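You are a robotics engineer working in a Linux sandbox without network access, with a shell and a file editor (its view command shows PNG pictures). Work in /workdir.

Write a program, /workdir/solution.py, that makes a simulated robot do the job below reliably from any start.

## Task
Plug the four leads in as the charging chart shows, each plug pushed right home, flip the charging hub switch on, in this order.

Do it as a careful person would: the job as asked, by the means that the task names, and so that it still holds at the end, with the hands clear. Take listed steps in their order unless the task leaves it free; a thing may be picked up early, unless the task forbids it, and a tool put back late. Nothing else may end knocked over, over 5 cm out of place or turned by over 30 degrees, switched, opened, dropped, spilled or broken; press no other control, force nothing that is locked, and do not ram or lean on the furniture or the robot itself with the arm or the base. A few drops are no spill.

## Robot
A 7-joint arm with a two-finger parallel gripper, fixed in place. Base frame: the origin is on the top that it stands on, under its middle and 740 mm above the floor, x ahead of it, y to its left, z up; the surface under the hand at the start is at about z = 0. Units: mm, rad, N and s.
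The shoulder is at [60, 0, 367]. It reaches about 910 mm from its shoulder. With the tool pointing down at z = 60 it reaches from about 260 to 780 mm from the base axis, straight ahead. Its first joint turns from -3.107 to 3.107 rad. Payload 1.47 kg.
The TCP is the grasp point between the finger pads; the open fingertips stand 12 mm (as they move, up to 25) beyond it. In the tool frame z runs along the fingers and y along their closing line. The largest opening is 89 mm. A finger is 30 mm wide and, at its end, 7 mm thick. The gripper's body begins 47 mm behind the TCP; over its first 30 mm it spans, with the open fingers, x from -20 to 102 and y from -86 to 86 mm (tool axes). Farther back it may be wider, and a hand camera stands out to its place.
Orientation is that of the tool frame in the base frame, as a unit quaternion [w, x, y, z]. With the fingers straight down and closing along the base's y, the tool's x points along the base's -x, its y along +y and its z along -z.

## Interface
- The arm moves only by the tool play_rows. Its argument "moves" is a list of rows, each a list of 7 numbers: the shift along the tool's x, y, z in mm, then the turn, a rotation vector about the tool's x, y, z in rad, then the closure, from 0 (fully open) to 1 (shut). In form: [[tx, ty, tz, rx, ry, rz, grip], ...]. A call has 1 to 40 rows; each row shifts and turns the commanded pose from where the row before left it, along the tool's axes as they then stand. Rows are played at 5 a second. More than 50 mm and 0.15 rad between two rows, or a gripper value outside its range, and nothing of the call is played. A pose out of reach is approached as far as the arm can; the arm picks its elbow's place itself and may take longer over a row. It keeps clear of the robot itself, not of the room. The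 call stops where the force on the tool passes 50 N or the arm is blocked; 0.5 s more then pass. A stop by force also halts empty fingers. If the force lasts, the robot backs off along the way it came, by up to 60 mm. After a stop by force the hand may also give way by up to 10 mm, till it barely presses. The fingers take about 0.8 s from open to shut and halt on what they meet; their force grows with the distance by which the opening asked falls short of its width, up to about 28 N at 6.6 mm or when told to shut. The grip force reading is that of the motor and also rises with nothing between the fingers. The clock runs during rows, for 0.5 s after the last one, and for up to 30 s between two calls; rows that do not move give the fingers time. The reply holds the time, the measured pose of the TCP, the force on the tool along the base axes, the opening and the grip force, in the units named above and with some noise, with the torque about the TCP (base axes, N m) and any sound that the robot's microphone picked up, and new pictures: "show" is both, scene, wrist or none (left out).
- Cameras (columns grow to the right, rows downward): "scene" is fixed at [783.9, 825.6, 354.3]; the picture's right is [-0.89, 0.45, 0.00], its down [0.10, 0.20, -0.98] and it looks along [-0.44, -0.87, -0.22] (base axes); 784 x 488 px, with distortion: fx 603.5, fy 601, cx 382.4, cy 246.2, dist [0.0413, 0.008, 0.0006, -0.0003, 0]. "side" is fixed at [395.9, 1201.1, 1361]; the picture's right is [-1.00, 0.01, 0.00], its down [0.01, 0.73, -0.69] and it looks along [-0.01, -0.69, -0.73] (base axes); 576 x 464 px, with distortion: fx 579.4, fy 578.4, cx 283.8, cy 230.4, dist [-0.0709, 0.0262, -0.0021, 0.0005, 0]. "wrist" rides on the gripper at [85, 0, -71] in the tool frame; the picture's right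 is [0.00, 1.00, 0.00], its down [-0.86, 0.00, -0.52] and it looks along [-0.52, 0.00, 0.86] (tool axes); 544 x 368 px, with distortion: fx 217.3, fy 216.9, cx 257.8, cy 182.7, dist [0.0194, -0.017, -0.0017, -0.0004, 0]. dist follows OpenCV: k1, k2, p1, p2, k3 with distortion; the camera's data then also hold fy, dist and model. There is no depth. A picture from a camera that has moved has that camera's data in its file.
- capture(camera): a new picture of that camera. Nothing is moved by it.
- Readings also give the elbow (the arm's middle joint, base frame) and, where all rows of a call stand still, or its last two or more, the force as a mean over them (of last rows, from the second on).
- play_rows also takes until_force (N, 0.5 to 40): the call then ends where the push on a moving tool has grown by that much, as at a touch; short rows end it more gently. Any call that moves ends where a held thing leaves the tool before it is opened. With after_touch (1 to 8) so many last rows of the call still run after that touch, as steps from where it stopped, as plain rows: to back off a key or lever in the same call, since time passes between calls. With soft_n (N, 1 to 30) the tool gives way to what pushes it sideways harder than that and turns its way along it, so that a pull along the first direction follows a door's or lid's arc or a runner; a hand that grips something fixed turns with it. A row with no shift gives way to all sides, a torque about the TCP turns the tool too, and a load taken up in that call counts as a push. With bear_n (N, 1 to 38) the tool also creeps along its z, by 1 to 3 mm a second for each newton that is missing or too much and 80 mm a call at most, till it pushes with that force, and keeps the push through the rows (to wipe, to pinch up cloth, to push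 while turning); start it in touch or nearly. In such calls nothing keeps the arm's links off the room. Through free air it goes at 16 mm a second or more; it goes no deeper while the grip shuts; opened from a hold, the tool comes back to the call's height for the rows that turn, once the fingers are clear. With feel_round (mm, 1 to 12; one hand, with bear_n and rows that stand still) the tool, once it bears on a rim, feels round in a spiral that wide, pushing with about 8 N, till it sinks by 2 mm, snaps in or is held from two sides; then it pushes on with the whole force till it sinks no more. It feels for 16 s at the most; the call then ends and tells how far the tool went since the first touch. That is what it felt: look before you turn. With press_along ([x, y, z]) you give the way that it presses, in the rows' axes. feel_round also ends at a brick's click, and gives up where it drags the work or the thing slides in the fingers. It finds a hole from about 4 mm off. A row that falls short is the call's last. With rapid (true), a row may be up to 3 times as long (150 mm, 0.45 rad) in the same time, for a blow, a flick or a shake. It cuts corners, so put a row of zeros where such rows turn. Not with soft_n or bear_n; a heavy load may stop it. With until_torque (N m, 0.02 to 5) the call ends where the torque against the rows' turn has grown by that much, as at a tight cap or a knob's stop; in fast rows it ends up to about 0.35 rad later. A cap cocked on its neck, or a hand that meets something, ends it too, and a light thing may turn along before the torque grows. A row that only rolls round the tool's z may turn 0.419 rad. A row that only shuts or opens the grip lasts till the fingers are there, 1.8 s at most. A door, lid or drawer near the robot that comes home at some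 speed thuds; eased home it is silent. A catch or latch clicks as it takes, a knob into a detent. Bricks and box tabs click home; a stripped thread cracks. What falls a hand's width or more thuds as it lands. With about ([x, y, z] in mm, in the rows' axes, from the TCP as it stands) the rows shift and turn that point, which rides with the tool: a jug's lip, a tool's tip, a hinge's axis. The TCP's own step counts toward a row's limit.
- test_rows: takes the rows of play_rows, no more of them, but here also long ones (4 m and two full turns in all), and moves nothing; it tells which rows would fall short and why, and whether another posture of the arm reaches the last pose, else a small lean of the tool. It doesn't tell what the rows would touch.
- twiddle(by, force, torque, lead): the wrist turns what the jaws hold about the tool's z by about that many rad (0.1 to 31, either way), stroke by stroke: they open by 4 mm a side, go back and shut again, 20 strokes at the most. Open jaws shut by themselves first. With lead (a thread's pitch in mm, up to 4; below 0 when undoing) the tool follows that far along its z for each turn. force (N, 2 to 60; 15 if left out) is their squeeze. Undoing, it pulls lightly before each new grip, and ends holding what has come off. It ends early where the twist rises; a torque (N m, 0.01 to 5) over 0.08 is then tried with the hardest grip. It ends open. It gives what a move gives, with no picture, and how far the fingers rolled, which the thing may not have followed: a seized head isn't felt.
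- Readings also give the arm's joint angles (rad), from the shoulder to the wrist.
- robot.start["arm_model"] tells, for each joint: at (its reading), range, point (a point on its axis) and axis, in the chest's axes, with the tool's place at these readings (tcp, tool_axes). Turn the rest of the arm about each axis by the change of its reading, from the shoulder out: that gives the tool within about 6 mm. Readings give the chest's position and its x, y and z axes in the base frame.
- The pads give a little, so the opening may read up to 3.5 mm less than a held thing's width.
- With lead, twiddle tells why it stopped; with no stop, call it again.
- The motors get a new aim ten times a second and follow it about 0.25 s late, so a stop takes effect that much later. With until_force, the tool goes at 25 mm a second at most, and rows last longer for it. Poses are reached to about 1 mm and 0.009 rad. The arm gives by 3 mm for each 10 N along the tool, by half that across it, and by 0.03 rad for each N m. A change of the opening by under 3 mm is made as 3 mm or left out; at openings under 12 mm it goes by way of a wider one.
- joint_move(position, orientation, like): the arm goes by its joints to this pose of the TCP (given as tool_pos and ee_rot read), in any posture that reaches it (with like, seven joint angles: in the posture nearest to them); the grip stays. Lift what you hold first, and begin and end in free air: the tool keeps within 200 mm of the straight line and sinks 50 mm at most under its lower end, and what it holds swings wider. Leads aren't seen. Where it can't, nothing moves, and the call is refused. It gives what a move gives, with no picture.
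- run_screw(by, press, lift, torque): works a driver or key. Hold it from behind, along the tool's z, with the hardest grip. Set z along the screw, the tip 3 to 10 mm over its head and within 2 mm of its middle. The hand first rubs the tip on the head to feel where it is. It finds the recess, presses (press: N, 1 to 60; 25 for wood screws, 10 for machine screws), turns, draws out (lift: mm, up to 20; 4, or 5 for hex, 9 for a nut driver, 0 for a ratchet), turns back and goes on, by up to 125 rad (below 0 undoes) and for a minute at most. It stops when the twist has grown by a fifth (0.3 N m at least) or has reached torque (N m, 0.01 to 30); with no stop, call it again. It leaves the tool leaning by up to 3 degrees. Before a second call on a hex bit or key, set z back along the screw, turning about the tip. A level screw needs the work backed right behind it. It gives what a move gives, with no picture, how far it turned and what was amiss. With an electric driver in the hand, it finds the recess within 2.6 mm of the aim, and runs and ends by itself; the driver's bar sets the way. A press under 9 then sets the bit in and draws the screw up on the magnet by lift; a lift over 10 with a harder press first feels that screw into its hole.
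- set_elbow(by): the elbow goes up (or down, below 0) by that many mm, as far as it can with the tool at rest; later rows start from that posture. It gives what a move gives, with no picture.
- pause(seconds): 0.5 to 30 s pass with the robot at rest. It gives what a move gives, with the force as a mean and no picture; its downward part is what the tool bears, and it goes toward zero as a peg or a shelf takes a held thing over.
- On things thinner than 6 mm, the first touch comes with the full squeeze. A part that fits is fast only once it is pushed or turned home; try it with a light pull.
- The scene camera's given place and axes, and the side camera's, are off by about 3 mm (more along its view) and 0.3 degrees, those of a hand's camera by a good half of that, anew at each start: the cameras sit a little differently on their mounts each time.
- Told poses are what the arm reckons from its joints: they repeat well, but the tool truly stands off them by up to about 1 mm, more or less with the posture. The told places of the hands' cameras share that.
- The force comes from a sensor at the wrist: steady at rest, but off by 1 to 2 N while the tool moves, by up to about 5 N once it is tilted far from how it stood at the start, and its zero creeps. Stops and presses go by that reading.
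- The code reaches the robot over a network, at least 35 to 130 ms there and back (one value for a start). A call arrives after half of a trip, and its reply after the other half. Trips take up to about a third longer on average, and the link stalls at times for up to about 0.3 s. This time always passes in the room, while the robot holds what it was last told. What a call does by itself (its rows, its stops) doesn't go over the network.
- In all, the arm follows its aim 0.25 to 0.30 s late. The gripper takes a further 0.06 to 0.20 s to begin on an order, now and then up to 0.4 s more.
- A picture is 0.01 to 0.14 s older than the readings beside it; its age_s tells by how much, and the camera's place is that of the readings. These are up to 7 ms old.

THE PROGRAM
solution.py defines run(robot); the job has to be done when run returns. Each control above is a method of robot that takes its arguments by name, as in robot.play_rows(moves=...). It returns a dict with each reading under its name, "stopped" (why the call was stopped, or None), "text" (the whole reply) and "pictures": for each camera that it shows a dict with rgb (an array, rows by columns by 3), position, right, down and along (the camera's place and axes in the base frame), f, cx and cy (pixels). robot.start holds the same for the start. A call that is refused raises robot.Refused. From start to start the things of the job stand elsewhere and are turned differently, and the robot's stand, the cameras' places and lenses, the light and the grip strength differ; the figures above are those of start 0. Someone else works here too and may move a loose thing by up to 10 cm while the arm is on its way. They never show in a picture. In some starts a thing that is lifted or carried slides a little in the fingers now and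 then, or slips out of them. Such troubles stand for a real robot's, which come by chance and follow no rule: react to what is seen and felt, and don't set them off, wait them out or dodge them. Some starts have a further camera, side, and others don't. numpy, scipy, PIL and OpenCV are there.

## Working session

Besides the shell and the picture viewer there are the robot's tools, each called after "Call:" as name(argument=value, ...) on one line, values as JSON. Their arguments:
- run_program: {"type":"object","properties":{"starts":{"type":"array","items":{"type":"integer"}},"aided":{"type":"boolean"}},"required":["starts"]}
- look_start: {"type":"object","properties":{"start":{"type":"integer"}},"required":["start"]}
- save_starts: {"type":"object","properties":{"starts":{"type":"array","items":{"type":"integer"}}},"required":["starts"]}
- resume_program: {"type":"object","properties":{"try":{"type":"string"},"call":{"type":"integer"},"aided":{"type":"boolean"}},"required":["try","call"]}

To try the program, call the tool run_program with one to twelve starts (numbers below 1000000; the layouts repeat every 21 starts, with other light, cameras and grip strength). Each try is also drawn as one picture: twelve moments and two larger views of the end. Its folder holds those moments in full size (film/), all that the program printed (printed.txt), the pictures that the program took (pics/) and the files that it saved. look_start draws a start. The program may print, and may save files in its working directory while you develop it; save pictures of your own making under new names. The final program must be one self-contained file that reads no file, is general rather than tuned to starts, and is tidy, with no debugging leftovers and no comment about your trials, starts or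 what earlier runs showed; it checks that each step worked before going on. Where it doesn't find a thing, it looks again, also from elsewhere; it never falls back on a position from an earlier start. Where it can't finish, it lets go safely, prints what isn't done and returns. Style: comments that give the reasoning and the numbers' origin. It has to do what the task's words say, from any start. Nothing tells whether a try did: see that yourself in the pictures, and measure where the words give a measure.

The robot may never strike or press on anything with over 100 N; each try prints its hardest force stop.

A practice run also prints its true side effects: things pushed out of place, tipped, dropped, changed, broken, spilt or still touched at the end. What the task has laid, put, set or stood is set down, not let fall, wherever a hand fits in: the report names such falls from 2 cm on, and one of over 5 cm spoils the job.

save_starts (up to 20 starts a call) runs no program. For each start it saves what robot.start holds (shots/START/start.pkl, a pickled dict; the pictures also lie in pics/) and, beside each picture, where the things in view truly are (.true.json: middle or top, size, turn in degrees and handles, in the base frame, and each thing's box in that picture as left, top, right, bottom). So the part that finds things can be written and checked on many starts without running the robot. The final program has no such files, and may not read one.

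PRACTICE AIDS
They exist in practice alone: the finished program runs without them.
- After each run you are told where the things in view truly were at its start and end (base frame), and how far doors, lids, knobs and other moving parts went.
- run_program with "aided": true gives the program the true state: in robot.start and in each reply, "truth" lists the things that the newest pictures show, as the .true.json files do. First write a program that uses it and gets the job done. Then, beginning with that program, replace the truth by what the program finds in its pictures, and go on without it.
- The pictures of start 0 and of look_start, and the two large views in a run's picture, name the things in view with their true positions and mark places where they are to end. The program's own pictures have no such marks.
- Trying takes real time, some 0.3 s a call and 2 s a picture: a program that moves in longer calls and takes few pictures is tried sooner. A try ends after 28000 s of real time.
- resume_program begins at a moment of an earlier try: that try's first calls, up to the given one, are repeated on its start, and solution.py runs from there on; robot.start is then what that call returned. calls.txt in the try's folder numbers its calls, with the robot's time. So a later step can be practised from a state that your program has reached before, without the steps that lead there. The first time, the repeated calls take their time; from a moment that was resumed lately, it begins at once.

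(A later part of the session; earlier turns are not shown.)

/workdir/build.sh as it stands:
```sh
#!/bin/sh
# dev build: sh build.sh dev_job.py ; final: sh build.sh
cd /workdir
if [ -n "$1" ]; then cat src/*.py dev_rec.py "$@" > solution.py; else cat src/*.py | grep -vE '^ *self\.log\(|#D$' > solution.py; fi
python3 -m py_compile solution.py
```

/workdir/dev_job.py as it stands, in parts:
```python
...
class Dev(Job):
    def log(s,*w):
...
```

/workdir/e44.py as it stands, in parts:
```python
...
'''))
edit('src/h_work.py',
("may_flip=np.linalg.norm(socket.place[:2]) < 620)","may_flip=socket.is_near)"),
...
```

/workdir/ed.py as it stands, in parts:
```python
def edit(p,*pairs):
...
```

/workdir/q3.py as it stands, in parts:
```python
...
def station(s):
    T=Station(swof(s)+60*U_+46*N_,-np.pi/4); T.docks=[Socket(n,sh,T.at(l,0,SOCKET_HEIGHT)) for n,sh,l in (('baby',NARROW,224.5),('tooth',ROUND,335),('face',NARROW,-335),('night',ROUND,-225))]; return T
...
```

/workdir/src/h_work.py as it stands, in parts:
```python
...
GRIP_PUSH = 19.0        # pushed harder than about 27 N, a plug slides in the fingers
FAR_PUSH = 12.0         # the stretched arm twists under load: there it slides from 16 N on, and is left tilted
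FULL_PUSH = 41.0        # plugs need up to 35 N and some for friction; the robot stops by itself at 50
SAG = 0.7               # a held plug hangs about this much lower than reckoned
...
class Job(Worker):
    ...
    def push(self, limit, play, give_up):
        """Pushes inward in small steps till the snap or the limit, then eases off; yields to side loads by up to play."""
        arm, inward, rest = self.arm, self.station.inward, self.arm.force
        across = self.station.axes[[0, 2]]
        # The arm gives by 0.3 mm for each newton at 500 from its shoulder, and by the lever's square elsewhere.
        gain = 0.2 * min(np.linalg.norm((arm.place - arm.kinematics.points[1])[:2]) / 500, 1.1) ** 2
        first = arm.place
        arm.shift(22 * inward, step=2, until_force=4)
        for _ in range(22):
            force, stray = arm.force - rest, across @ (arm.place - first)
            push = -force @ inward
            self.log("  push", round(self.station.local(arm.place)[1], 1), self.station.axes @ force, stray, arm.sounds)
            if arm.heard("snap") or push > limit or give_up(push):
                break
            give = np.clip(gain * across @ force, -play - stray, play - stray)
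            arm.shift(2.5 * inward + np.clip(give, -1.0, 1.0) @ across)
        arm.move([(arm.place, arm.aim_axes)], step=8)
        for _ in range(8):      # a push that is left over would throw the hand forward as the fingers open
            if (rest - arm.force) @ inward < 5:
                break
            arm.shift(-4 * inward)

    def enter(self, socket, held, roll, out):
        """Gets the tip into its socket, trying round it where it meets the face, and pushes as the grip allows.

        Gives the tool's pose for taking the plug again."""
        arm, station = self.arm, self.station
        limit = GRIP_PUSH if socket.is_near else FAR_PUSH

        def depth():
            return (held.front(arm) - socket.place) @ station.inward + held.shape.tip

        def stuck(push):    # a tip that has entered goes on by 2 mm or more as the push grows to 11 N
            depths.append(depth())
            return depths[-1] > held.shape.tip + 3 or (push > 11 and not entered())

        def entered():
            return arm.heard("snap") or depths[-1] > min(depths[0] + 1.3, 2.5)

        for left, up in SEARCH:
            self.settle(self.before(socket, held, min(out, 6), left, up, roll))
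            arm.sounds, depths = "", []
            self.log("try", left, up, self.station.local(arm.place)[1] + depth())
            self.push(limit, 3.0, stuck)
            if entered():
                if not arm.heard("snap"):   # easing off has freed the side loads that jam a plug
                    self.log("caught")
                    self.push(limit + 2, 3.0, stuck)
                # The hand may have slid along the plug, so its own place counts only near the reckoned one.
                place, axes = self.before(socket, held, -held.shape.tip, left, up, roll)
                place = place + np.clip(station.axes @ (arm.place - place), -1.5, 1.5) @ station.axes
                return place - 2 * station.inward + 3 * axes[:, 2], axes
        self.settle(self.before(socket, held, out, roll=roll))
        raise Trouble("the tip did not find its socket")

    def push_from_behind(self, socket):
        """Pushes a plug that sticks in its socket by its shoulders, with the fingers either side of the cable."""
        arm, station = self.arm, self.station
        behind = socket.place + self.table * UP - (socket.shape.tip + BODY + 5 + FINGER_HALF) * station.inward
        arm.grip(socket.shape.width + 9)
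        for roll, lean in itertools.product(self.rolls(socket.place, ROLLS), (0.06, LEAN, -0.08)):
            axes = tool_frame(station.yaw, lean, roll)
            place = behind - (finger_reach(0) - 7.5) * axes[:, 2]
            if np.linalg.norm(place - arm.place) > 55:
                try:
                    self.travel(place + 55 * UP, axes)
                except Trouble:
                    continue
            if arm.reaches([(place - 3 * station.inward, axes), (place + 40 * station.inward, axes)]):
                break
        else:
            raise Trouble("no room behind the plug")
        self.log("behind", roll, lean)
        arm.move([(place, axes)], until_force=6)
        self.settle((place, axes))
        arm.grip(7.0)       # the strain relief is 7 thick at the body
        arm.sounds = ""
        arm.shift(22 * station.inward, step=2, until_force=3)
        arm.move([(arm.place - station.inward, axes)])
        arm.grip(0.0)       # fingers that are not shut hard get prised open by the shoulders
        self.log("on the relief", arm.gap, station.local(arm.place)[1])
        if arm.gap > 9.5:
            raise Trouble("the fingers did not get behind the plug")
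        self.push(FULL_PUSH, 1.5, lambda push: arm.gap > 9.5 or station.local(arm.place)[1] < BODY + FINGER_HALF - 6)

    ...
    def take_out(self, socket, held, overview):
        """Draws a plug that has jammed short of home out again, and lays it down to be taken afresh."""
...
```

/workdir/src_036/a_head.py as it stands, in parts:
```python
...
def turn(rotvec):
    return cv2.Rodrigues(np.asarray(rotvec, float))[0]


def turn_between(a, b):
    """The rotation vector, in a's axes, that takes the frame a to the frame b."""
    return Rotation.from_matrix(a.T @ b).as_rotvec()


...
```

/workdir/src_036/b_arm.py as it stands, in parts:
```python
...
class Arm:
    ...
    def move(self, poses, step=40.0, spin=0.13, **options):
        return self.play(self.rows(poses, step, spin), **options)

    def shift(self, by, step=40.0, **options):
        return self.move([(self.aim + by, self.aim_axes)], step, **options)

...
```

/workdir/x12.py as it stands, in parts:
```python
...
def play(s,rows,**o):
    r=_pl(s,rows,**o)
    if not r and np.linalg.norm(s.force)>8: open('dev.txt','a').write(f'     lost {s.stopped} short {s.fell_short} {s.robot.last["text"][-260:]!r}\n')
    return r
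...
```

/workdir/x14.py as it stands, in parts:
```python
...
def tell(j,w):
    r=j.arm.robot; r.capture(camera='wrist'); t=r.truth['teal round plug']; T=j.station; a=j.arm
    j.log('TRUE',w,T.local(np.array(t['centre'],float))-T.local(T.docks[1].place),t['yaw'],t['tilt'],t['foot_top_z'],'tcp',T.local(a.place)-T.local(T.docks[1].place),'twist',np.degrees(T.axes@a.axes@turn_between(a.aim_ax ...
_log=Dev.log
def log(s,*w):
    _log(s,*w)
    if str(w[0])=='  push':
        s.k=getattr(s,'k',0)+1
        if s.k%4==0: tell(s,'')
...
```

```bash
cd /workdir
python3 - <<'E'
from ed import edit
edit('src/h_work.py',
("""        \"\"\"Pushes inward in small steps till the snap or the limit, then eases off; yields to side loads by up to play.\"\"\"
""","""        \"\"\"Pushes inward in small steps till the snap or the limit, then eases off; yields to side loads by up to play.

        A plug that is 4 degrees off jams, and the stretched arm sags and twists by as much: each step makes that good.\"\"\"
"""),
("""        first = arm.place
        arm.shift(22 * inward""","""        first, first_axes, aim_axes = arm.place, arm.axes, arm.aim_axes
        arm.shift(22 * inward"""),
("""            arm.shift(2.5 * inward + np.clip(give, -1.0, 1.0) @ across)
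        arm.move([(arm.place, arm.aim_axes)], step=8)
""","""            arm.move([(arm.aim + 2.5 * inward + np.clip(give, -1.0, 1.0) @ across,
                       arm.aim_axes @ turn(0.7 * turn_between(arm.axes, first_axes)))])
        arm.move([(arm.place, aim_axes)], step=8)
"""),
("self.push(FULL_PUSH, 1.5, lambda","self.push(FULL_PUSH, 0.0, lambda"))
for f in ('x14.py','x15.py'):
    s=open(f).read().replace("np.degrees(T.axes@a.axes@turn_between(a.aim_axes,a.axes))","np.degrees(T.axes@a.axes@turn_between(j.__dict__.setdefault('ax0',a.axes),a.axes))")
    s=s.replace("    _log(s,*w)\n","    _log(s,*w)\n    if str(w[0])=='on the relief': s.ax0=s.arm.axes\n")
    open(f,'w').write(s)
E
grep -n "def turn_between" -A4 src/a_head.py; sh build.sh dev_job.py x15.py
```

```text
45:def turn_between(a, b):
46-    """The rotation vector, in a's axes, that takes the frame a to the frame b."""
47-    return Rotation.from_matrix(a.T @ b).as_rotvec()
48-
49-
```

Call:
resume_program(try="036_start117", call=97, aided=true)

```text
start 117: the program ran to its end; ended at 148 s after 60 calls; force stops 0; side effects: none; picture: runs/042_start117/film.png
truly, at the start (base frame, mm): teal lead middle [585.0, 421.0, 2.0]; teal wide plug middle [505.0, 318.0, 5.0], turned 152.0 degrees; teal round plug middle [543.0, 297.0, 6.0], turned 152.0 degrees; orange lead middle [277.0, 222.0, 2.0]; orange wide plug middle [348.0, 331.0, 5.0], turned -43.0 degrees; orange narrow plug middle [380.0, 300.0, 5.0], turned -43.0 degrees; purple lead middle [512.0, 516.0, 2.0]; purple wide plug middle [426.0, 418.0, 5.0], turned 148.0 degrees; purple round plug middle [463.0, 395.0, 6.0], turned 148.0 degrees; red lead middle [299.0, 115.0, 2.0]; red wide plug middle [385.0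, 213.0, 5.0], turned -51.0 degrees; red narrow plug middle [412.0, 179.0, 5.0], turned -51.0 degrees; charging hub switch middle [522.0, 100.0, 56.0], turned to -0.0 degrees (shut 0.0, open 20.0)
truly, at the end (base frame, mm): teal lead middle [580.0, 379.0, 15.0]; teal wide plug middle [535.0, 201.0, 30.0], turned -136.0 degrees; teal round plug middle [758.0, 424.0, 30.0], turned -136.0 degrees; orange lead middle [277.0, 222.0, 2.0]; orange wide plug middle [348.0, 331.0, 5.0], turned -43.0 degrees; orange narrow plug middle [380.0, 300.0, 5.0], turned -43.0 degrees; purple lead middle [523.0, 519.0, 2.0]; purple wide plug middle [426.0, 419.0, 5.0], turned 149.0 degrees; purple round plug middle [534.0, 382.0, 6.0], turned 170.0 degrees; red lead middle [299.0, 115.0, 2.0]; red wide plug middle [385.0, 213.0, 5.0], turned -51.0 degrees; red narrow plug middle [412.0, 179.0, 5.0], turned -51.0 degrees; charging hub switch middle [522.0, 100.0, 56.0], turned to -0.0 degrees (shut 0.0, open 20.0); cable tie box middle [1097.0, 374.0, 20.0], turned -130.0 degrees; charging chart middle [679.0, 17.0, 133.0], turned -136.0 degrees
truly, parts that move: charging hub switch turns from 0 (shut) to 20 (open) degrees: -0 at the start, -0 to -0 on the way, -0 at the end
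```

```bash
cd /workdir; cat $(ls -d runs/*_start117 | tail -1)/dev.txt | cut -c1-200;  sh build.sh dev_job.py x14.py
```

```text
   1  104.3 TRUE start [-1.5 33.5 0.2] -135.0 91 [22.0, 38.0] tcp [-11.8 43.3 21.5] twist [0.0 0.0 0.0] gap 10.6
   2  105.1 try 0 0 35.31
   3  106.9   push 33.3 [0.57 -0.99 0.3] [0.49 0.4] 
   4  107.7   push 33.4 [0.21 1.63 0.9] [0.42 0.5] 
   5  108.5   push 32.9 [-0.5 4.3 1.6] [0.78 0.4] 
   6  109.2   push 32.1 [-0.8 6.2 2.3] [0.85 0.6] 
   7  109.2 TRUE  [-0.8 22.9 0.2] -135.0 90 [22.0, 37.0] tcp [-10.8 32.1 21.9] twist [0.39 -0.08 0.1] gap 10.6
   8  110.1   push 31.6 [-1.3 6.9 0.9] [0.99 0.5] 
   9  110.8   push 31.0 [-1.7 9.1 2.2] [0.85 0.3] 
  10  111.6   push 30.7 [0.5 11.0 0.9] [0.57 0.0] 
  11  112.4   push 30.2 [-1.6 12.9 2.0] [0.49 0.2] 
  12  112.4 TRUE  [-0.1 20.8 0.2] -134.0 91 [22.0, 37.0] tcp [-11.2 30.2 21.5] twist [0.07 0.13 0.64] gap 10.6
  13  113.5 caught
  14  114.8   push 30.3 [1.63 -1.06 -1.6] [0.14 -0.3] 
  15  115.6   push 30.2 [-2.12 1.98 0.8] [0.35 -0.5] 
  16  116.3   push 30.2 [-1.6 4.1 0.5] [0.28 -0.4] 
  17  117.1   push 30.1 [-0.4 6.4 0.6] [0.07 -0.4] 
  18  117.1 TRUE  [-0.1 20.8 -0.8] -134.0 91 [21.0, 37.0] tcp [-10.8 30.1 21.1] twist [0.43 -0.19 0.11] gap 10.6
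  19  118.0   push 30.2 [-1.4 8.8 0.9] [0.57 -0.4] 
  20  118.7   push 30.1 [0.1 10.3 1.0] [0.35 -0.4] 
  21  119.5   push 29.9 [0.3 12.7 0.6] [0.28 -0.9] 
  22  120.3   push 29.5 [1.3 13.9 0.4] [0.49 -1.3] 
  23  120.3 TRUE  [-0.1 20.8 -0.8] -135.0 93 [20.0, 37.0] tcp [-10.3 29.5 20.2] twist [0.46 -0.21 -0.03] gap 10.6
  24  121.1   push 29.1 [-2.1 16.8 2.3] [0.78 -1.6] 
  26  122.3 TRUE entered [0.6 20.1 -0.8] -135.0 93 [20.0, 38.0] tcp [-10.1 29.2 19.7] twist [0.17 -0.09 -0.11] gap 10.6
  26  122.3 [-9.0 28.4 17.3]
  34  124.0 behind 0.45 0.06
  40  133.4 on the relief 6.8 51.23
  41  134.9   push 51.3 [0.71 0.99 0.0] [0.21 -0.3] 
  42  135.6   push 51.2 [1.56 3.54 0.0] [-0.14 -0.1] 
  43  136.4   push 51.3 [1.3 5.2 -0.1] [-0.07 -0.2] 
  44  136.4 TRUE  [0.6 20.1 -0.8] -134.0 93 [20.0, 38.0] tcp [-8.2 51.3 15.9] twist [-0.17 0.21 0.33] gap 6.8
  45  137.2   push 51.3 [-1.0 8.1 0.7] [0.35 -0.3] 
  46  138.0   push 51.2 [-0.9 10.7 1.4] [0.28 -0.3] 
  47  138.8   push 51.1 [1.3 11.8 -0.3] [0.0 -0.2] 
  48  139.6   push 51.2 [0.1 14.7 0.4] [0.21 -0.3] 
  49  139.6 TRUE  [0.6 20.1 -0.8] -135.0 94 [20.0, 38.0] tcp [-7.9 51.2 15.8] twist [0.34 -0.25 0.04] gap 6.8
  50  140.4   push 51.1 [1.6 16.5 0.4] [0.42 -0.8] 
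  51  141.2   push 51.0 [0.1 18.7 0.9] [0.49 -0.8] 
  52  141.9   push 50.9 [0.8 20.2 0.2] [-0.14 -0.9] 
  53  142.7   push 50.8 [1.4 22.6 -1.1] [-0.28 -1.0] 
  54  142.7 TRUE  [0.6 20.1 -1.8] -133.0 94 [19.0, 38.0] tcp [-8.4 50.8 15.1] twist [0.05 -0.13 -0.03] gap 7.2
  55  143.6   push 46.1 [1.2 21.0 -1.1] [-0.28 0.7] heard: snap
  56  144.7 finish tooth True
  60  148.2 TRUE finished [0.6 15.9 0.2] -136.0 91 [22.0, 38.0] tcp [-18.8 46.6 81.6] twist [-0.53 0.12 -0.17] gap 20.1
```

Call:
resume_program(try="036_start117", call=97, aided=true)

```text
start 117: the program ran to its end; ended at 130 s after 36 calls; force stops 0; side effects: none; picture: runs/043_start117/film.png
truly, at the start (base frame, mm): teal lead middle [585.0, 421.0, 2.0]; teal wide plug middle [505.0, 318.0, 5.0], turned 152.0 degrees; teal round plug middle [543.0, 297.0, 6.0], turned 152.0 degrees; orange lead middle [277.0, 222.0, 2.0]; orange wide plug middle [348.0, 331.0, 5.0], turned -43.0 degrees; orange narrow plug middle [380.0, 300.0, 5.0], turned -43.0 degrees; purple lead middle [512.0, 516.0, 2.0]; purple wide plug middle [426.0, 418.0, 5.0], turned 148.0 degrees; purple round plug middle [463.0, 395.0, 6.0], turned 148.0 degrees; red lead middle [299.0, 115.0, 2.0]; red wide plug middle [385.0, 213.0, 5.0], turned -51.0 degrees; red narrow plug middle [412.0, 179.0, 5.0], turned -51.0 degrees; charging hub switch middle [522.0, 100.0, 56.0], turned to -0.0 degrees (shut 0.0, open 20.0)
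truly, at the end (base frame, mm): teal lead middle [578.0, 379.0, 15.0]; teal wide plug middle [535.0, 201.0, 30.0], turned -136.0 degrees; teal round plug middle [758.0, 423.0, 29.0], turned -134.0 degrees; orange lead middle [277.0, 222.0, 2.0]; orange wide plug middle [348.0, 331.0, 5.0], turned -43.0 degrees; orange narrow plug middle [380.0, 300.0, 5.0], turned -43.0 degrees; purple lead middle [522.0, 519.0, 2.0]; purple wide plug middle [426.0, 419.0, 5.0], turned 149.0 degrees; purple round plug middle [529.0, 383.0, 6.0], turned 168.0 degrees; red lead middle [299.0, 115.0, 2.0]; red wide plug middle [385.0, 213.0, 5.0], turned -51.0 degrees; red narrow plug middle [412.0, 179.0, 5.0], turned -51.0 degrees; charging hub switch middle [522.0, 100.0, 56.0], turned to -0.0 degrees (shut 0.0, open 20.0); cable tie box middle [1097.0, 374.0, 20.0], turned -130.0 degrees; charging chart middle [679.0, 17.0, 133.0], turned -136.0 degrees
truly, parts that move: charging hub switch turns from 0 (shut) to 20 (open) degrees: -0 at the start, -0 to -0 on the way, -0 at the end
```

```bash
cd /workdir; cat $(ls -d runs/*_start117 | tail -1)/dev.txt | cut -c1-200
```

```text
   1  104.3 TRUE start [-1.5 33.5 0.2] -135.0 91 [22.0, 38.0] tcp [-11.8 43.3 21.5] twist [0.0 0.0 0.0] gap 10.6
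   2  105.1 try 0 0 35.31
   3  107.3   push 32.8 [0.71 0.57 0.0] [0.92 0.3] 
   4  108.1   push 32.6 [1.41 3.11 0.5] [0.92 0.4] 
   5  108.8   push 32.5 [-0.7 5.2 1.7] [1.06 0.5] 
   6  109.6   push 32.1 [-0.4 6.2 1.6] [1.34 0.2] 
   7  109.6 TRUE  [-0.1 22.2 0.2] -135.0 90 [22.0, 37.0] tcp [-10.3 32.1 21.5] twist [0.09 0.15 -0.1] gap 10.6
   8  110.5   push 31.5 [0.3 8.5 1.0] [1.48 0.2] 
   9  111.2   push 30.9 [-0.1 9.5 0.8] [1.06 -0.5] 
  10  112.0   push 30.7 [0.4 11.3 1.0] [1.06 -0.2] 
  11  112.8   push 30.3 [-1.1 13.6 1.6] [1.13 -0.3] 
  12  112.8 TRUE  [-0.1 20.8 0.2] -135.0 91 [22.0, 37.0] tcp [-10.5 30.3 21.0] twist [0.22 -0.02 0.16] gap 10.6
  13  113.6   push 29.5 [-2.9 15.6 2.2] [2.05 -0.5] 
  14  114.4   push 29.5 [0.7 17.1 0.8] [1.91 -0.7] 
  15  115.2   push 29.0 [-1.9 19.2 2.0] [1.98 -0.7] 
  16  116.3 caught
  17  117.7   push 29.0 [0.0 0.28 -0.1] [0.0 0.0] 
  18  117.7 TRUE  [0.6 20.1 -0.8] -135.0 92 [21.0, 37.0] tcp [-9.6 29.0 20.6] twist [0.19 -0.01 -0.38] gap 10.6
  19  118.6   push 29.0 [-0.57 3.11 0.6] [-0.07 0.0] 
  20  119.3   push 29.0 [-2.9 5.3 1.7] [-0.07 0.1] 
  21  120.1   push 28.9 [-2.5 7.8 2.1] [-0.14 0.2] 
  22  120.9   push 28.9 [0.7 9.5 -0.1] [-0.71 0.1] 
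  23  120.9 TRUE  [0.6 20.1 -0.8] -135.0 92 [21.0, 37.0] tcp [-10.3 28.9 20.7] twist [0.45 -0.11 -0.15] gap 10.6
  24  121.7   push 28.9 [-2.2 12.2 1.6] [-0.71 0.1] 
  25  122.5   push 28.9 [-1.6 14.6 1.5] [-0.71 0.0] 
  26  123.3   push 28.7 [0.3 16.4 0.2] [-0.92 0.1] 
  27  124.0   push 28.9 [-0.7 18.4 1.2] [-0.57 -0.1] 
  28  124.0 TRUE  [0.6 20.1 -0.8] -135.0 92 [21.0, 37.0] tcp [-10.1 28.9 20.5] twist [0.16 0.02 -0.23] gap 10.6
  29  124.9   push 28.7 [-1.1 20.6 1.8] [-0.57 -0.2] 
  30  125.7   push 24.5 [2.0 18.1 0.0] [-0.71 -0.2] heard: snap
  32  126.8 TRUE entered [-0.1 15.2 -0.8] -134.0 92 [21.0, 38.0] tcp [-10.4 24.5 20.5] twist [0.05 0.06 0.27] gap 10.6
  32  126.8 [-9.1 26.0 17.8]
  32  126.8 finish tooth True
  36  130.4 TRUE finished [-0.1 15.2 -0.8] -134.0 92 [21.0, 38.0] tcp [-20.4 27.8 85.2] twist [0.04 0.14 0.11] gap 19.8
```

```bash
cd /workdir
python3 - <<'E'
from ed import edit
edit('src/h_work.py',
("""FAR_PUSH = 12.0         # the stretched arm twists under load: there it slides from 16 N on, and is left tilted
""","""FAR_PUSH = 13.0         # at full stretch it may slide from 17 N on, and the arm then lunges and tilts it
"""),
("""        limit = GRIP_PUSH if socket.is_near else FAR_PUSH
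""","""        # The stiff arm near its base has to yield to the socket; the stretched one does, and has to be kept in line.
        limit, plays = (GRIP_PUSH, (3.0, 3.0)) if socket.is_near else (FAR_PUSH, (1.5, 0.3))
"""),
("self.push(limit, 3.0, stuck)","self.push(limit, plays[0], stuck)"),
("self.push(limit + 2, 3.0, stuck)","self.push(limit + 2, plays[1], stuck)"))
E
cat > x16.py <<'E'
import random
RND=random.Random()
_e=Job.enter
def enter(s,so,*a):
    global GRIP_PUSH,FAR_PUSH
    if not hasattr(s,'seeded'): s.seeded=1; RND.seed(float(s.station.origin[0]))
    if not hasattr(so,'mode'): so.mode=RND.choice(['rear','rear','out','skew'])
    GRIP_PUSH,FAR_PUSH=(9.0,9.0) if so.mode=='rear' else (19.0,13.0)
    s.log('MODE',so.name,so.mode); return _e(s,so,*a)
Job.enter=enter
_f=Job.finish
def finish(s,so,snapped=False):
    if snapped and so.mode=='skew':
        a=s.arm; R=turn([0,0,0.2*RND.choice((-1,1))]); c=so.place
        a.move([(c+R@(a.aim-c),R@a.aim_axes)],step=2,spin=.03,until_force=12); s.log('skewed',a.force,a.stopped,a.sounds)
    r=_f(s,so,snapped); t=s.arm.robot.truth
    return r
Job.finish=finish
_p=Job.plug_in
def plug_in(s,so,plug,over):
    _p(s,so,plug,over)
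    if so.home and so.mode=='out':
        so.mode='plain'; so.home=so.latched=False; s.log('FORCED OUT',so.name); s.take_out(so,s.held,over); s.log('after',so.filled,so.latched)
Job.plug_in=plug_in
_q=Job.square_up
def square_up(s,so): s.log('square',so.name); _q(s,so)
Job.square_up=square_up
E
sh build.sh dev_job.py x16.py; awk 'length>124' src/*.py | grep -v "self.log("
```

```text
(no output)
```

Call:
run_program(starts=[117,138,126,128,130,133,135,140], aided=true)

```text
start 117: the program ran to its end; ended at 1108 s after 915 calls; force stops 0; side effects: none; picture: runs/044_start117/film.png
truly, at the start (base frame, mm): teal lead middle [585.0, 421.0, 2.0]; teal wide plug middle [505.0, 318.0, 5.0], turned 152.0 degrees; teal round plug middle [543.0, 297.0, 6.0], turned 152.0 degrees; orange lead middle [277.0, 222.0, 2.0]; orange wide plug middle [348.0, 331.0, 5.0], turned -43.0 degrees; orange narrow plug middle [380.0, 300.0, 5.0], turned -43.0 degrees; purple lead middle [512.0, 516.0, 2.0]; purple wide plug middle [426.0, 418.0, 5.0], turned 148.0 degrees; purple round plug middle [463.0, 395.0, 6.0], turned 148.0 degrees; red lead middle [299.0, 115.0, 2.0]; red wide plug middle [385.0, 213.0, 5.0], turned -51.0 degrees; red narrow plug middle [412.0, 179.0, 5.0], turned -51.0 degrees; charging hub switch middle [522.0, 100.0, 56.0], turned to -0.0 degrees (shut 0.0, open 20.0)
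truly, at the end (base frame, mm): teal lead middle [581.0, 380.0, 11.0]; teal wide plug middle [535.0, 201.0, 30.0], turned -136.0 degrees; teal round plug middle [758.0, 423.0, 30.0], turned -134.0 degrees; orange lead middle [545.0, 367.0, 16.0]; orange wide plug middle [563.0, 229.0, 30.0], turned -135.0 degrees; orange narrow plug middle [678.0, 346.0, 31.0], turned -134.0 degrees; purple lead middle [341.0, 156.0, 15.0]; purple wide plug middle [478.0, 144.0, 30.0], turned -133.0 degrees; purple round plug middle [361.0, 28.0, 30.0], turned -135.0 degrees; red lead middle [329.0, 131.0, 12.0]; red wide plug middle [506.0, 172.0, 30.0], turned -135.0 degrees; red narrow plug middle [283.0, -48.0, 29.0], turned -140.0 degrees; charging hub switch middle [522.0, 101.0, 56.0], turned to 20.0 degrees (shut 0.0, open 20.0); charging chart middle [679.0, 17.0, 133.0], turned -136.0 degrees
truly, parts that move: charging hub switch turns from 0 (shut) to 20 (open) degrees: -0 at the start, -0 to 20 on the way, 20 at the end
True [] 4

start 138: the program ran to its end; ended at 936 s after 683 calls; force stops 0; side effects: none; picture: runs/044_start138/film.png
truly, at the start (base frame, mm): teal lead middle [585.0, 421.0, 2.0]; teal wide plug middle [505.0, 318.0, 5.0], turned 152.0 degrees; teal round plug middle [543.0, 297.0, 6.0], turned 152.0 degrees; orange lead middle [277.0, 222.0, 2.0]; orange wide plug middle [348.0, 331.0, 5.0], turned -43.0 degrees; orange narrow plug middle [380.0, 300.0, 5.0], turned -43.0 degrees; purple lead middle [512.0, 516.0, 2.0]; purple wide plug middle [426.0, 418.0, 5.0], turned 148.0 degrees; purple round plug middle [463.0, 395.0, 6.0], turned 148.0 degrees; red lead middle [299.0, 115.0, 2.0]; red wide plug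 middle [385.0, 213.0, 5.0], turned -51.0 degrees; red narrow plug middle [412.0, 179.0, 5.0], turned -51.0 degrees; charging hub switch middle [522.0, 100.0, 56.0], turned to -0.0 degrees (shut 0.0, open 20.0); charging chart middle [679.0, 17.0, 133.0], turned -136.0 degrees
truly, at the end (base frame, mm): teal lead middle [578.0, 377.0, 12.0]; teal wide plug middle [535.0, 202.0, 30.0], turned -138.0 degrees; teal round plug middle [758.0, 423.0, 30.0], turned -135.0 degrees; orange lead middle [544.0, 363.0, 14.0]; orange wide plug middle [563.0, 229.0, 30.0], turned -136.0 degrees; orange narrow plug middle [679.0, 346.0, 30.0], turned -135.0 degrees; purple lead middle [335.0, 171.0, 24.0]; purple wide plug middle [478.0, 144.0, 30.0], turned -135.0 degrees; purple round plug middle [361.0, 27.0, 30.0], turned 46.0 degrees; red lead middle [328.0, 129.0, 14.0]; red wide plug middle [506.0, 172.0, 30.0], turned -134.0 degrees; red narrow plug middle [283.0, -49.0, 30.0], turned -136.0 degrees; charging hub switch middle [522.0, 101.0, 56.0], turned to 20.0 degrees (shut 0.0, open 20.0); charging chart middle [679.0, 17.0, 133.0], turned -136.0 degrees
truly, parts that move: charging hub switch turns from 0 (shut) to 20 (open) degrees: -0 at the start, -0 to 20 on the way, 20 at the end
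True [] 1

start 126: the program ran to its end; ended at 1624 s after 1207 calls; force stops 0; side effects: none; picture: runs/044_start126/film.png
truly, at the start (base frame, mm): teal lead middle [567.0, 221.0, 2.0]; teal wide plug middle [497.0, 111.0, 5.0], turned 157.0 degrees; teal round plug middle [538.0, 94.0, 6.0], turned 157.0 degrees; orange lead middle [209.0, 119.0, 2.0]; orange wide plug middle [327.0, 176.0, 5.0], turned -74.0 degrees; orange narrow plug middle [338.0, 133.0, 5.0], turned -74.0 degrees; purple lead middle [492.0, 293.0, 2.0]; purple wide plug middle [369.0, 250.0, 5.0], turned 119.0 degrees; purple round plug middle [390.0, 211.0, 6.0], turned 119.0 degrees; red lead middle [267.0, -65.0, 2.0]; red wide plug middle [384.0, -8.0, 5.0], turned -74.0 degrees; red narrow plug middle [395.0, -51.0, 5.0], turned -74.0 degrees; charging hub switch middle [522.0, -41.0, 56.0], turned to -0.0 degrees (shut 0.0, open 20.0); charging chart middle [687.0, -150.0, 133.0], turned -136.0 degrees; brush head box middle [320.0, -546.0, 55.0], turned -147.0 degrees
truly, at the end (base frame, mm): teal lead middle [602.0, 218.0, 17.0]; teal wide plug middle [535.0, 60.0, 30.0], turned -137.0 degrees; teal round plug middle [758.0, 282.0, 30.0], turned -135.0 degrees; orange lead middle [542.0, 204.0, 14.0]; orange wide plug middle [563.0, 88.0, 30.0], turned -137.0 degrees; orange narrow plug middle [679.0, 205.0, 30.0], turned -134.0 degrees; purple lead middle [365.0, 9.0, 27.0]; purple wide plug middle [478.0, 3.0, 30.0], turned -134.0 degrees; purple round plug middle [362.0, -114.0, 30.0], turned 46.0 degrees; red lead middle [327.0, -13.0, 12.0]; red wide plug middle [506.0, 31.0, 30.0], turned -134.0 degrees; red narrow plug middle [282.0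, -190.0, 29.0], turned -136.0 degrees; charging hub switch middle [522.0, -41.0, 56.0], turned to 20.0 degrees (shut 0.0, open 20.0); charging chart middle [687.0, -150.0, 133.0], turned -136.0 degrees
truly, parts that move: charging hub switch turns from 0 (shut) to 20 (open) degrees: -0 at the start, -0 to 20 on the way, 20 at the end
True [] 11

start 128: the program ran to its end; ended at 829 s after 594 calls; force stops 0; side effects: none; picture: runs/044_start128/film.png
truly, at the start (base frame, mm): teal lead middle [664.0, 332.0, 2.0]; teal wide plug middle [594.0, 222.0, 5.0], turned 157.0 degrees; teal round plug middle [635.0, 205.0, 6.0], turned 157.0 degrees; orange lead middle [231.0, 27.0, 2.0]; orange wide plug middle [309.0, 131.0, 5.0], turned -47.0 degrees; orange narrow plug middle [338.0, 99.0, 5.0], turned -47.0 degrees; purple lead middle [574.0, 361.0, 2.0]; purple wide plug middle [461.0, 295.0, 5.0], turned 130.0 degrees; purple round plug middle [489.0, 261.0, 6.0], turned 130.0 degrees; red lead middle [361.0, -53.0, 2.0]; red wide plug middle [415.0, 66.0, 5.0], turned -34.0 degrees; red narrow plug middle [451.0, 40.0, 5.0], turned -34.0 degrees; charging hub switch middle [557.0, -6.0, 56.0], turned to -0.0 degrees (shut 0.0, open 20.0); brush head box middle [355.0, -510.0, 55.0], turned -147.0 degrees
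truly, at the end (base frame, mm): teal lead middle [615.0, 273.0, 12.0]; teal wide plug middle [570.0, 95.0, 30.0], turned -135.0 degrees; teal round plug middle [793.0, 318.0, 30.0], turned -135.0 degrees; orange lead middle [579.0, 259.0, 14.0]; orange wide plug middle [597.0, 125.0, 30.0], turned -136.0 degrees; orange narrow plug middle [714.0, 240.0, 30.0], turned -135.0 degrees; purple lead middle [378.0, 56.0, 14.0]; purple wide plug middle [512.0, 39.0, 30.0], turned -134.0 degrees; purple round plug middle [397.0, -79.0, 30.0], turned -136.0 degrees; red lead middle [360.0, 21.0, 12.0]; red wide plug middle [540.0, 66.0, 30.0], turned -131.0 degrees; red narrow plug middle [319.0, -155.0, 30.0], turned -136.0 degrees; charging hub switch middle [557.0, -5.0, 56.0], turned to 20.0 degrees (shut 0.0, open 20.0); charging chart middle [779.0, -30.0, 133.0], turned -133.0 degrees
truly, parts that move: charging hub switch turns from 0 (shut) to 20 (open) degrees: -0 at the start, -0 to 20 on the way, 20 at the end
True [] 1

start 130: the program ran to its end; ended at 678 s after 553 calls; force stops 0; side effects: none; picture: runs/044_start130/film.png
truly, at the start (base frame, mm): teal lead middle [682.0, 324.0, 2.0]; teal wide plug middle [558.0, 303.0, 5.0], turned 100.0 degrees; teal round plug middle [566.0, 260.0, 6.0], turned 100.0 degrees; orange lead middle [221.0, 166.0, 2.0]; orange wide plug middle [342.0, 213.0, 5.0], turned -79.0 degrees; orange narrow plug middle [350.0, 169.0, 5.0], turned -79.0 degrees; purple lead middle [553.0, 423.0, 2.0]; purple wide plug middle [451.0, 342.0, 5.0], turned 138.0 degrees; purple round plug middle [484.0, 313.0, 6.0], turned 138.0 degrees; red lead middle [307.0, 27.0, 2.0]; red wide plug middle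 [409.0, 109.0, 5.0], turned -61.0 degrees; red narrow plug middle [429.0, 70.0, 5.0], turned -61.0 degrees; charging hub switch middle [557.0, 65.0, 56.0], turned to -0.0 degrees (shut 0.0, open 20.0)
truly, at the end (base frame, mm): teal lead middle [616.0, 346.0, 10.0]; teal wide plug middle [570.0, 168.0, 29.0], turned -141.0 degrees; teal round plug middle [793.0, 388.0, 30.0], turned -134.0 degrees; orange lead middle [586.0, 278.0, 16.0]; orange wide plug middle [598.0, 194.0, 30.0], turned 45.0 degrees; orange narrow plug middle [714.0, 311.0, 30.0], turned -135.0 degrees; purple lead middle [387.0, 141.0, 14.0]; purple wide plug middle [512.0, 109.0, 30.0], turned -134.0 degrees; purple round plug middle [398.0, -7.0, 30.0], turned -138.0 degrees; red lead middle [364.0, 95.0, 12.0]; red wide plug middle [541.0, 137.0, 30.0], turned -133.0 degrees; red narrow plug middle [319.0, -84.0, 29.0], turned -138.0 degrees; charging hub switch middle [557.0, 65.0, 56.0], turned to 20.0 degrees (shut 0.0, open 20.0); charging chart middle [704.0, -42.0, 133.0], turned -136.0 degrees
truly, parts that move: charging hub switch turns from 0 (shut) to 20 (open) degrees: -0 at the start, -0 to 20 on the way, 20 at the end
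True [] 1

start 133: the program ran to its end; ended at 1076 s after 739 calls; force stops 0; side effects: none; picture: runs/044_start133/film.png
truly, at the start (base frame, mm): teal lead middle [752.0, 239.0, 2.0]; teal wide plug middle [643.0, 174.0, 5.0], turned 126.0 degrees; teal round plug middle [669.0, 138.0, 6.0], turned 126.0 degrees; orange lead middle [272.0, 46.0, 2.0]; orange wide plug middle [359.0, 143.0, 5.0], turned -52.0 degrees; orange narrow plug middle [385.0, 108.0, 5.0], turned -52.0 degrees; purple lead middle [620.0, 239.0, 2.0]; purple wide plug middle [493.0, 207.0, 5.0], turned 114.0 degrees; purple round plug middle [511.0, 167.0, 6.0], turned 114.0 degrees; red lead middle [316.0, -93.0, 2.0]; red wide plug middle [428.0, -25.0, 5.0], turned -68.0 degrees; red narrow plug middle [443.0, -66.0, 5.0], turned -68.0 degrees; charging hub switch middle [557.0, -76.0, 56.0], turned to -0.0 degrees (shut 0.0, open 20.0)
truly, at the end (base frame, mm): teal lead middle [607.0, 187.0, 12.0]; teal wide plug middle [570.0, 24.0, 30.0], turned -133.0 degrees; teal round plug middle [793.0, 246.0, 30.0], turned -133.0 degrees; orange lead middle [631.0, 193.0, 17.0]; orange wide plug middle [599.0, 53.0, 30.0], turned -137.0 degrees; orange narrow plug middle [714.0, 170.0, 32.0], turned -135.0 degrees; purple lead middle [447.0, 1.0, 26.0]; purple wide plug middle [514.0, -32.0, 29.0], turned 44.0 degrees; purple round plug middle [395.0, -149.0, 30.0], turned -132.0 degrees; red lead middle [361.0, -50.0, 12.0]; red wide plug middle [541.0, -5.0, 30.0], turned -133.0 degrees; red narrow plug middle [318.0, -226.0, 30.0], turned -135.0 degrees; charging hub switch middle [557.0, -76.0, 56.0], turned to 20.0 degrees (shut 0.0, open 20.0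); charging chart middle [738.0, -157.0, 133.0], turned -133.0 degrees
truly, parts that move: charging hub switch turns from 0 (shut) to 20 (open) degrees: -0 at the start, -0 to 20 on the way, 20 at the end
True [] 8

start 135: the program ran to its end; ended at 813 s after 685 calls; force stops 0; side effects: none; picture: runs/044_start135/film.png
truly, at the start (base frame, mm): teal lead middle [665.0, 323.0, 2.0]; teal wide plug middle [546.0, 270.0, 5.0], turned 124.0 degrees; teal round plug middle [570.0, 234.0, 6.0], turned 124.0 degrees; orange lead middle [214.0, 74.0, 2.0]; orange wide plug middle [284.0, 184.0, 5.0], turned -42.0 degrees; orange narrow plug middle [316.0, 153.0, 5.0], turned -42.0 degrees; purple lead middle [496.0, 326.0, 2.0]; purple wide plug middle [437.0, 210.0, 5.0], turned 163.0 degrees; purple round plug middle [479.0, 197.0, 6.0], turned 163.0 degrees; red lead middle [293.0, -51.0, 2.0]; red wide plug middle [326.0, 73.0, 5.0], turned -20.0 degrees; red narrow plug middle [367.0, 57.0, 5.0], turned -20.0 degrees; charging hub switch middle [522.0, 30.0, 56.0], turned to -0.0 degrees (shut 0.0, open 20.0); charging chart middle [737.0, -7.0, 133.0], turned -140.0 degrees
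truly, at the end (base frame, mm): teal lead middle [579.0, 308.0, 13.0]; teal wide plug middle [535.0, 130.0, 30.0], turned -135.0 degrees; teal round plug middle [758.0, 352.0, 30.0], turned -134.0 degrees; orange lead middle [546.0, 297.0, 14.0]; orange wide plug middle [563.0, 161.0, 30.0], turned -140.0 degrees; orange narrow plug middle [678.0, 276.0, 29.0], turned -134.0 degrees; purple lead middle [342.0, 90.0, 14.0]; purple wide plug middle [477.0, 74.0, 30.0], turned -134.0 degrees; purple round plug middle [362.0, -44.0, 30.0], turned -135.0 degrees; red lead middle [378.0, 13.0, 14.0]; red wide plug middle [506.0, 101.0, 30.0], turned -133.0 degrees; red narrow plug middle [283.0, -120.0, 28.0], turned -135.0 degrees; charging hub switch middle [522.0, 30.0, 56.0], turned to -0.0 degrees (shut 0.0, open 20.0); charging chart middle [737.0, -7.0, 133.0], turned -140.0 degrees
truly, parts that move: charging hub switch turns from 0 (shut) to 20 (open) degrees: -0 at the start, -0 to -0 on the way, -0 at the end
False ['port3'] 2

start 140: the program ran to its end; ended at 928 s after 698 calls; force stops 0; side effects: none; picture: runs/044_start140/film.png
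truly, at the start (base frame, mm): teal lead middle [639.0, 141.0, 3.0]; teal wide plug middle [518.0, 104.0, 5.0], turned 111.0 degrees; teal round plug middle [534.0, 63.0, 6.0], turned 111.0 degrees; orange lead middle [214.0, -67.0, 2.0]; orange wide plug middle [278.0, 47.0, 5.0], turned -39.0 degrees; orange narrow plug middle [311.0, 18.0, 5.0], turned -39.0 degrees; purple lead middle [540.0, 150.0, 2.0]; purple wide plug middle [411.0, 127.0, 5.0], turned 110.0 degrees; purple round plug middle [426.0, 86.0, 6.0], turned 110.0 degrees; red lead middle [389.0, -134.0, 2.0]; red wide plug middle [434.0, -20.0, 5.0], turned -18.0 degrees; red narrow plug middle [476.0, -35.0, 5.0], turned -18.0 degrees; charging hub switch middle [522.0, -112.0, 56.0], turned to -0.0 degrees (shut 0.0, open 20.0)
truly, at the end (base frame, mm): teal lead middle [578.0, 173.0, 14.0]; teal wide plug middle [535.0, -10.0, 30.0], turned -139.0 degrees; teal round plug middle [757.0, 211.0, 30.0], turned -133.0 degrees; orange lead middle [547.0, 152.0, 15.0]; orange wide plug middle [563.0, 17.0, 30.0], turned -136.0 degrees; orange narrow plug middle [679.0, 134.0, 29.0], turned -134.0 degrees; purple lead middle [350.0, -48.0, 13.0]; purple wide plug middle [477.0, -69.0, 30.0], turned -133.0 degrees; purple round plug middle [362.0, -185.0, 30.0], turned -135.0 degrees; red lead middle [355.0, -110.0, 16.0]; red wide plug middle [507.0, -40.0, 30.0], turned -134.0 degrees; red narrow plug middle [283.0, -262.0, 29.0], turned -135.0 degrees; charging hub switch middle [522.0, -112.0, 56.0], turned to 20.0 degrees (shut 0.0, open 20.0); charging chart middle [683.0, -196.0, 133.0], turned -137.0 degrees
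truly, parts that move: charging hub switch turns from 0 (shut) to 20 (open) degrees: -0 at the start, -0 to 20 on the way, 20 at the end
True [] 5
```

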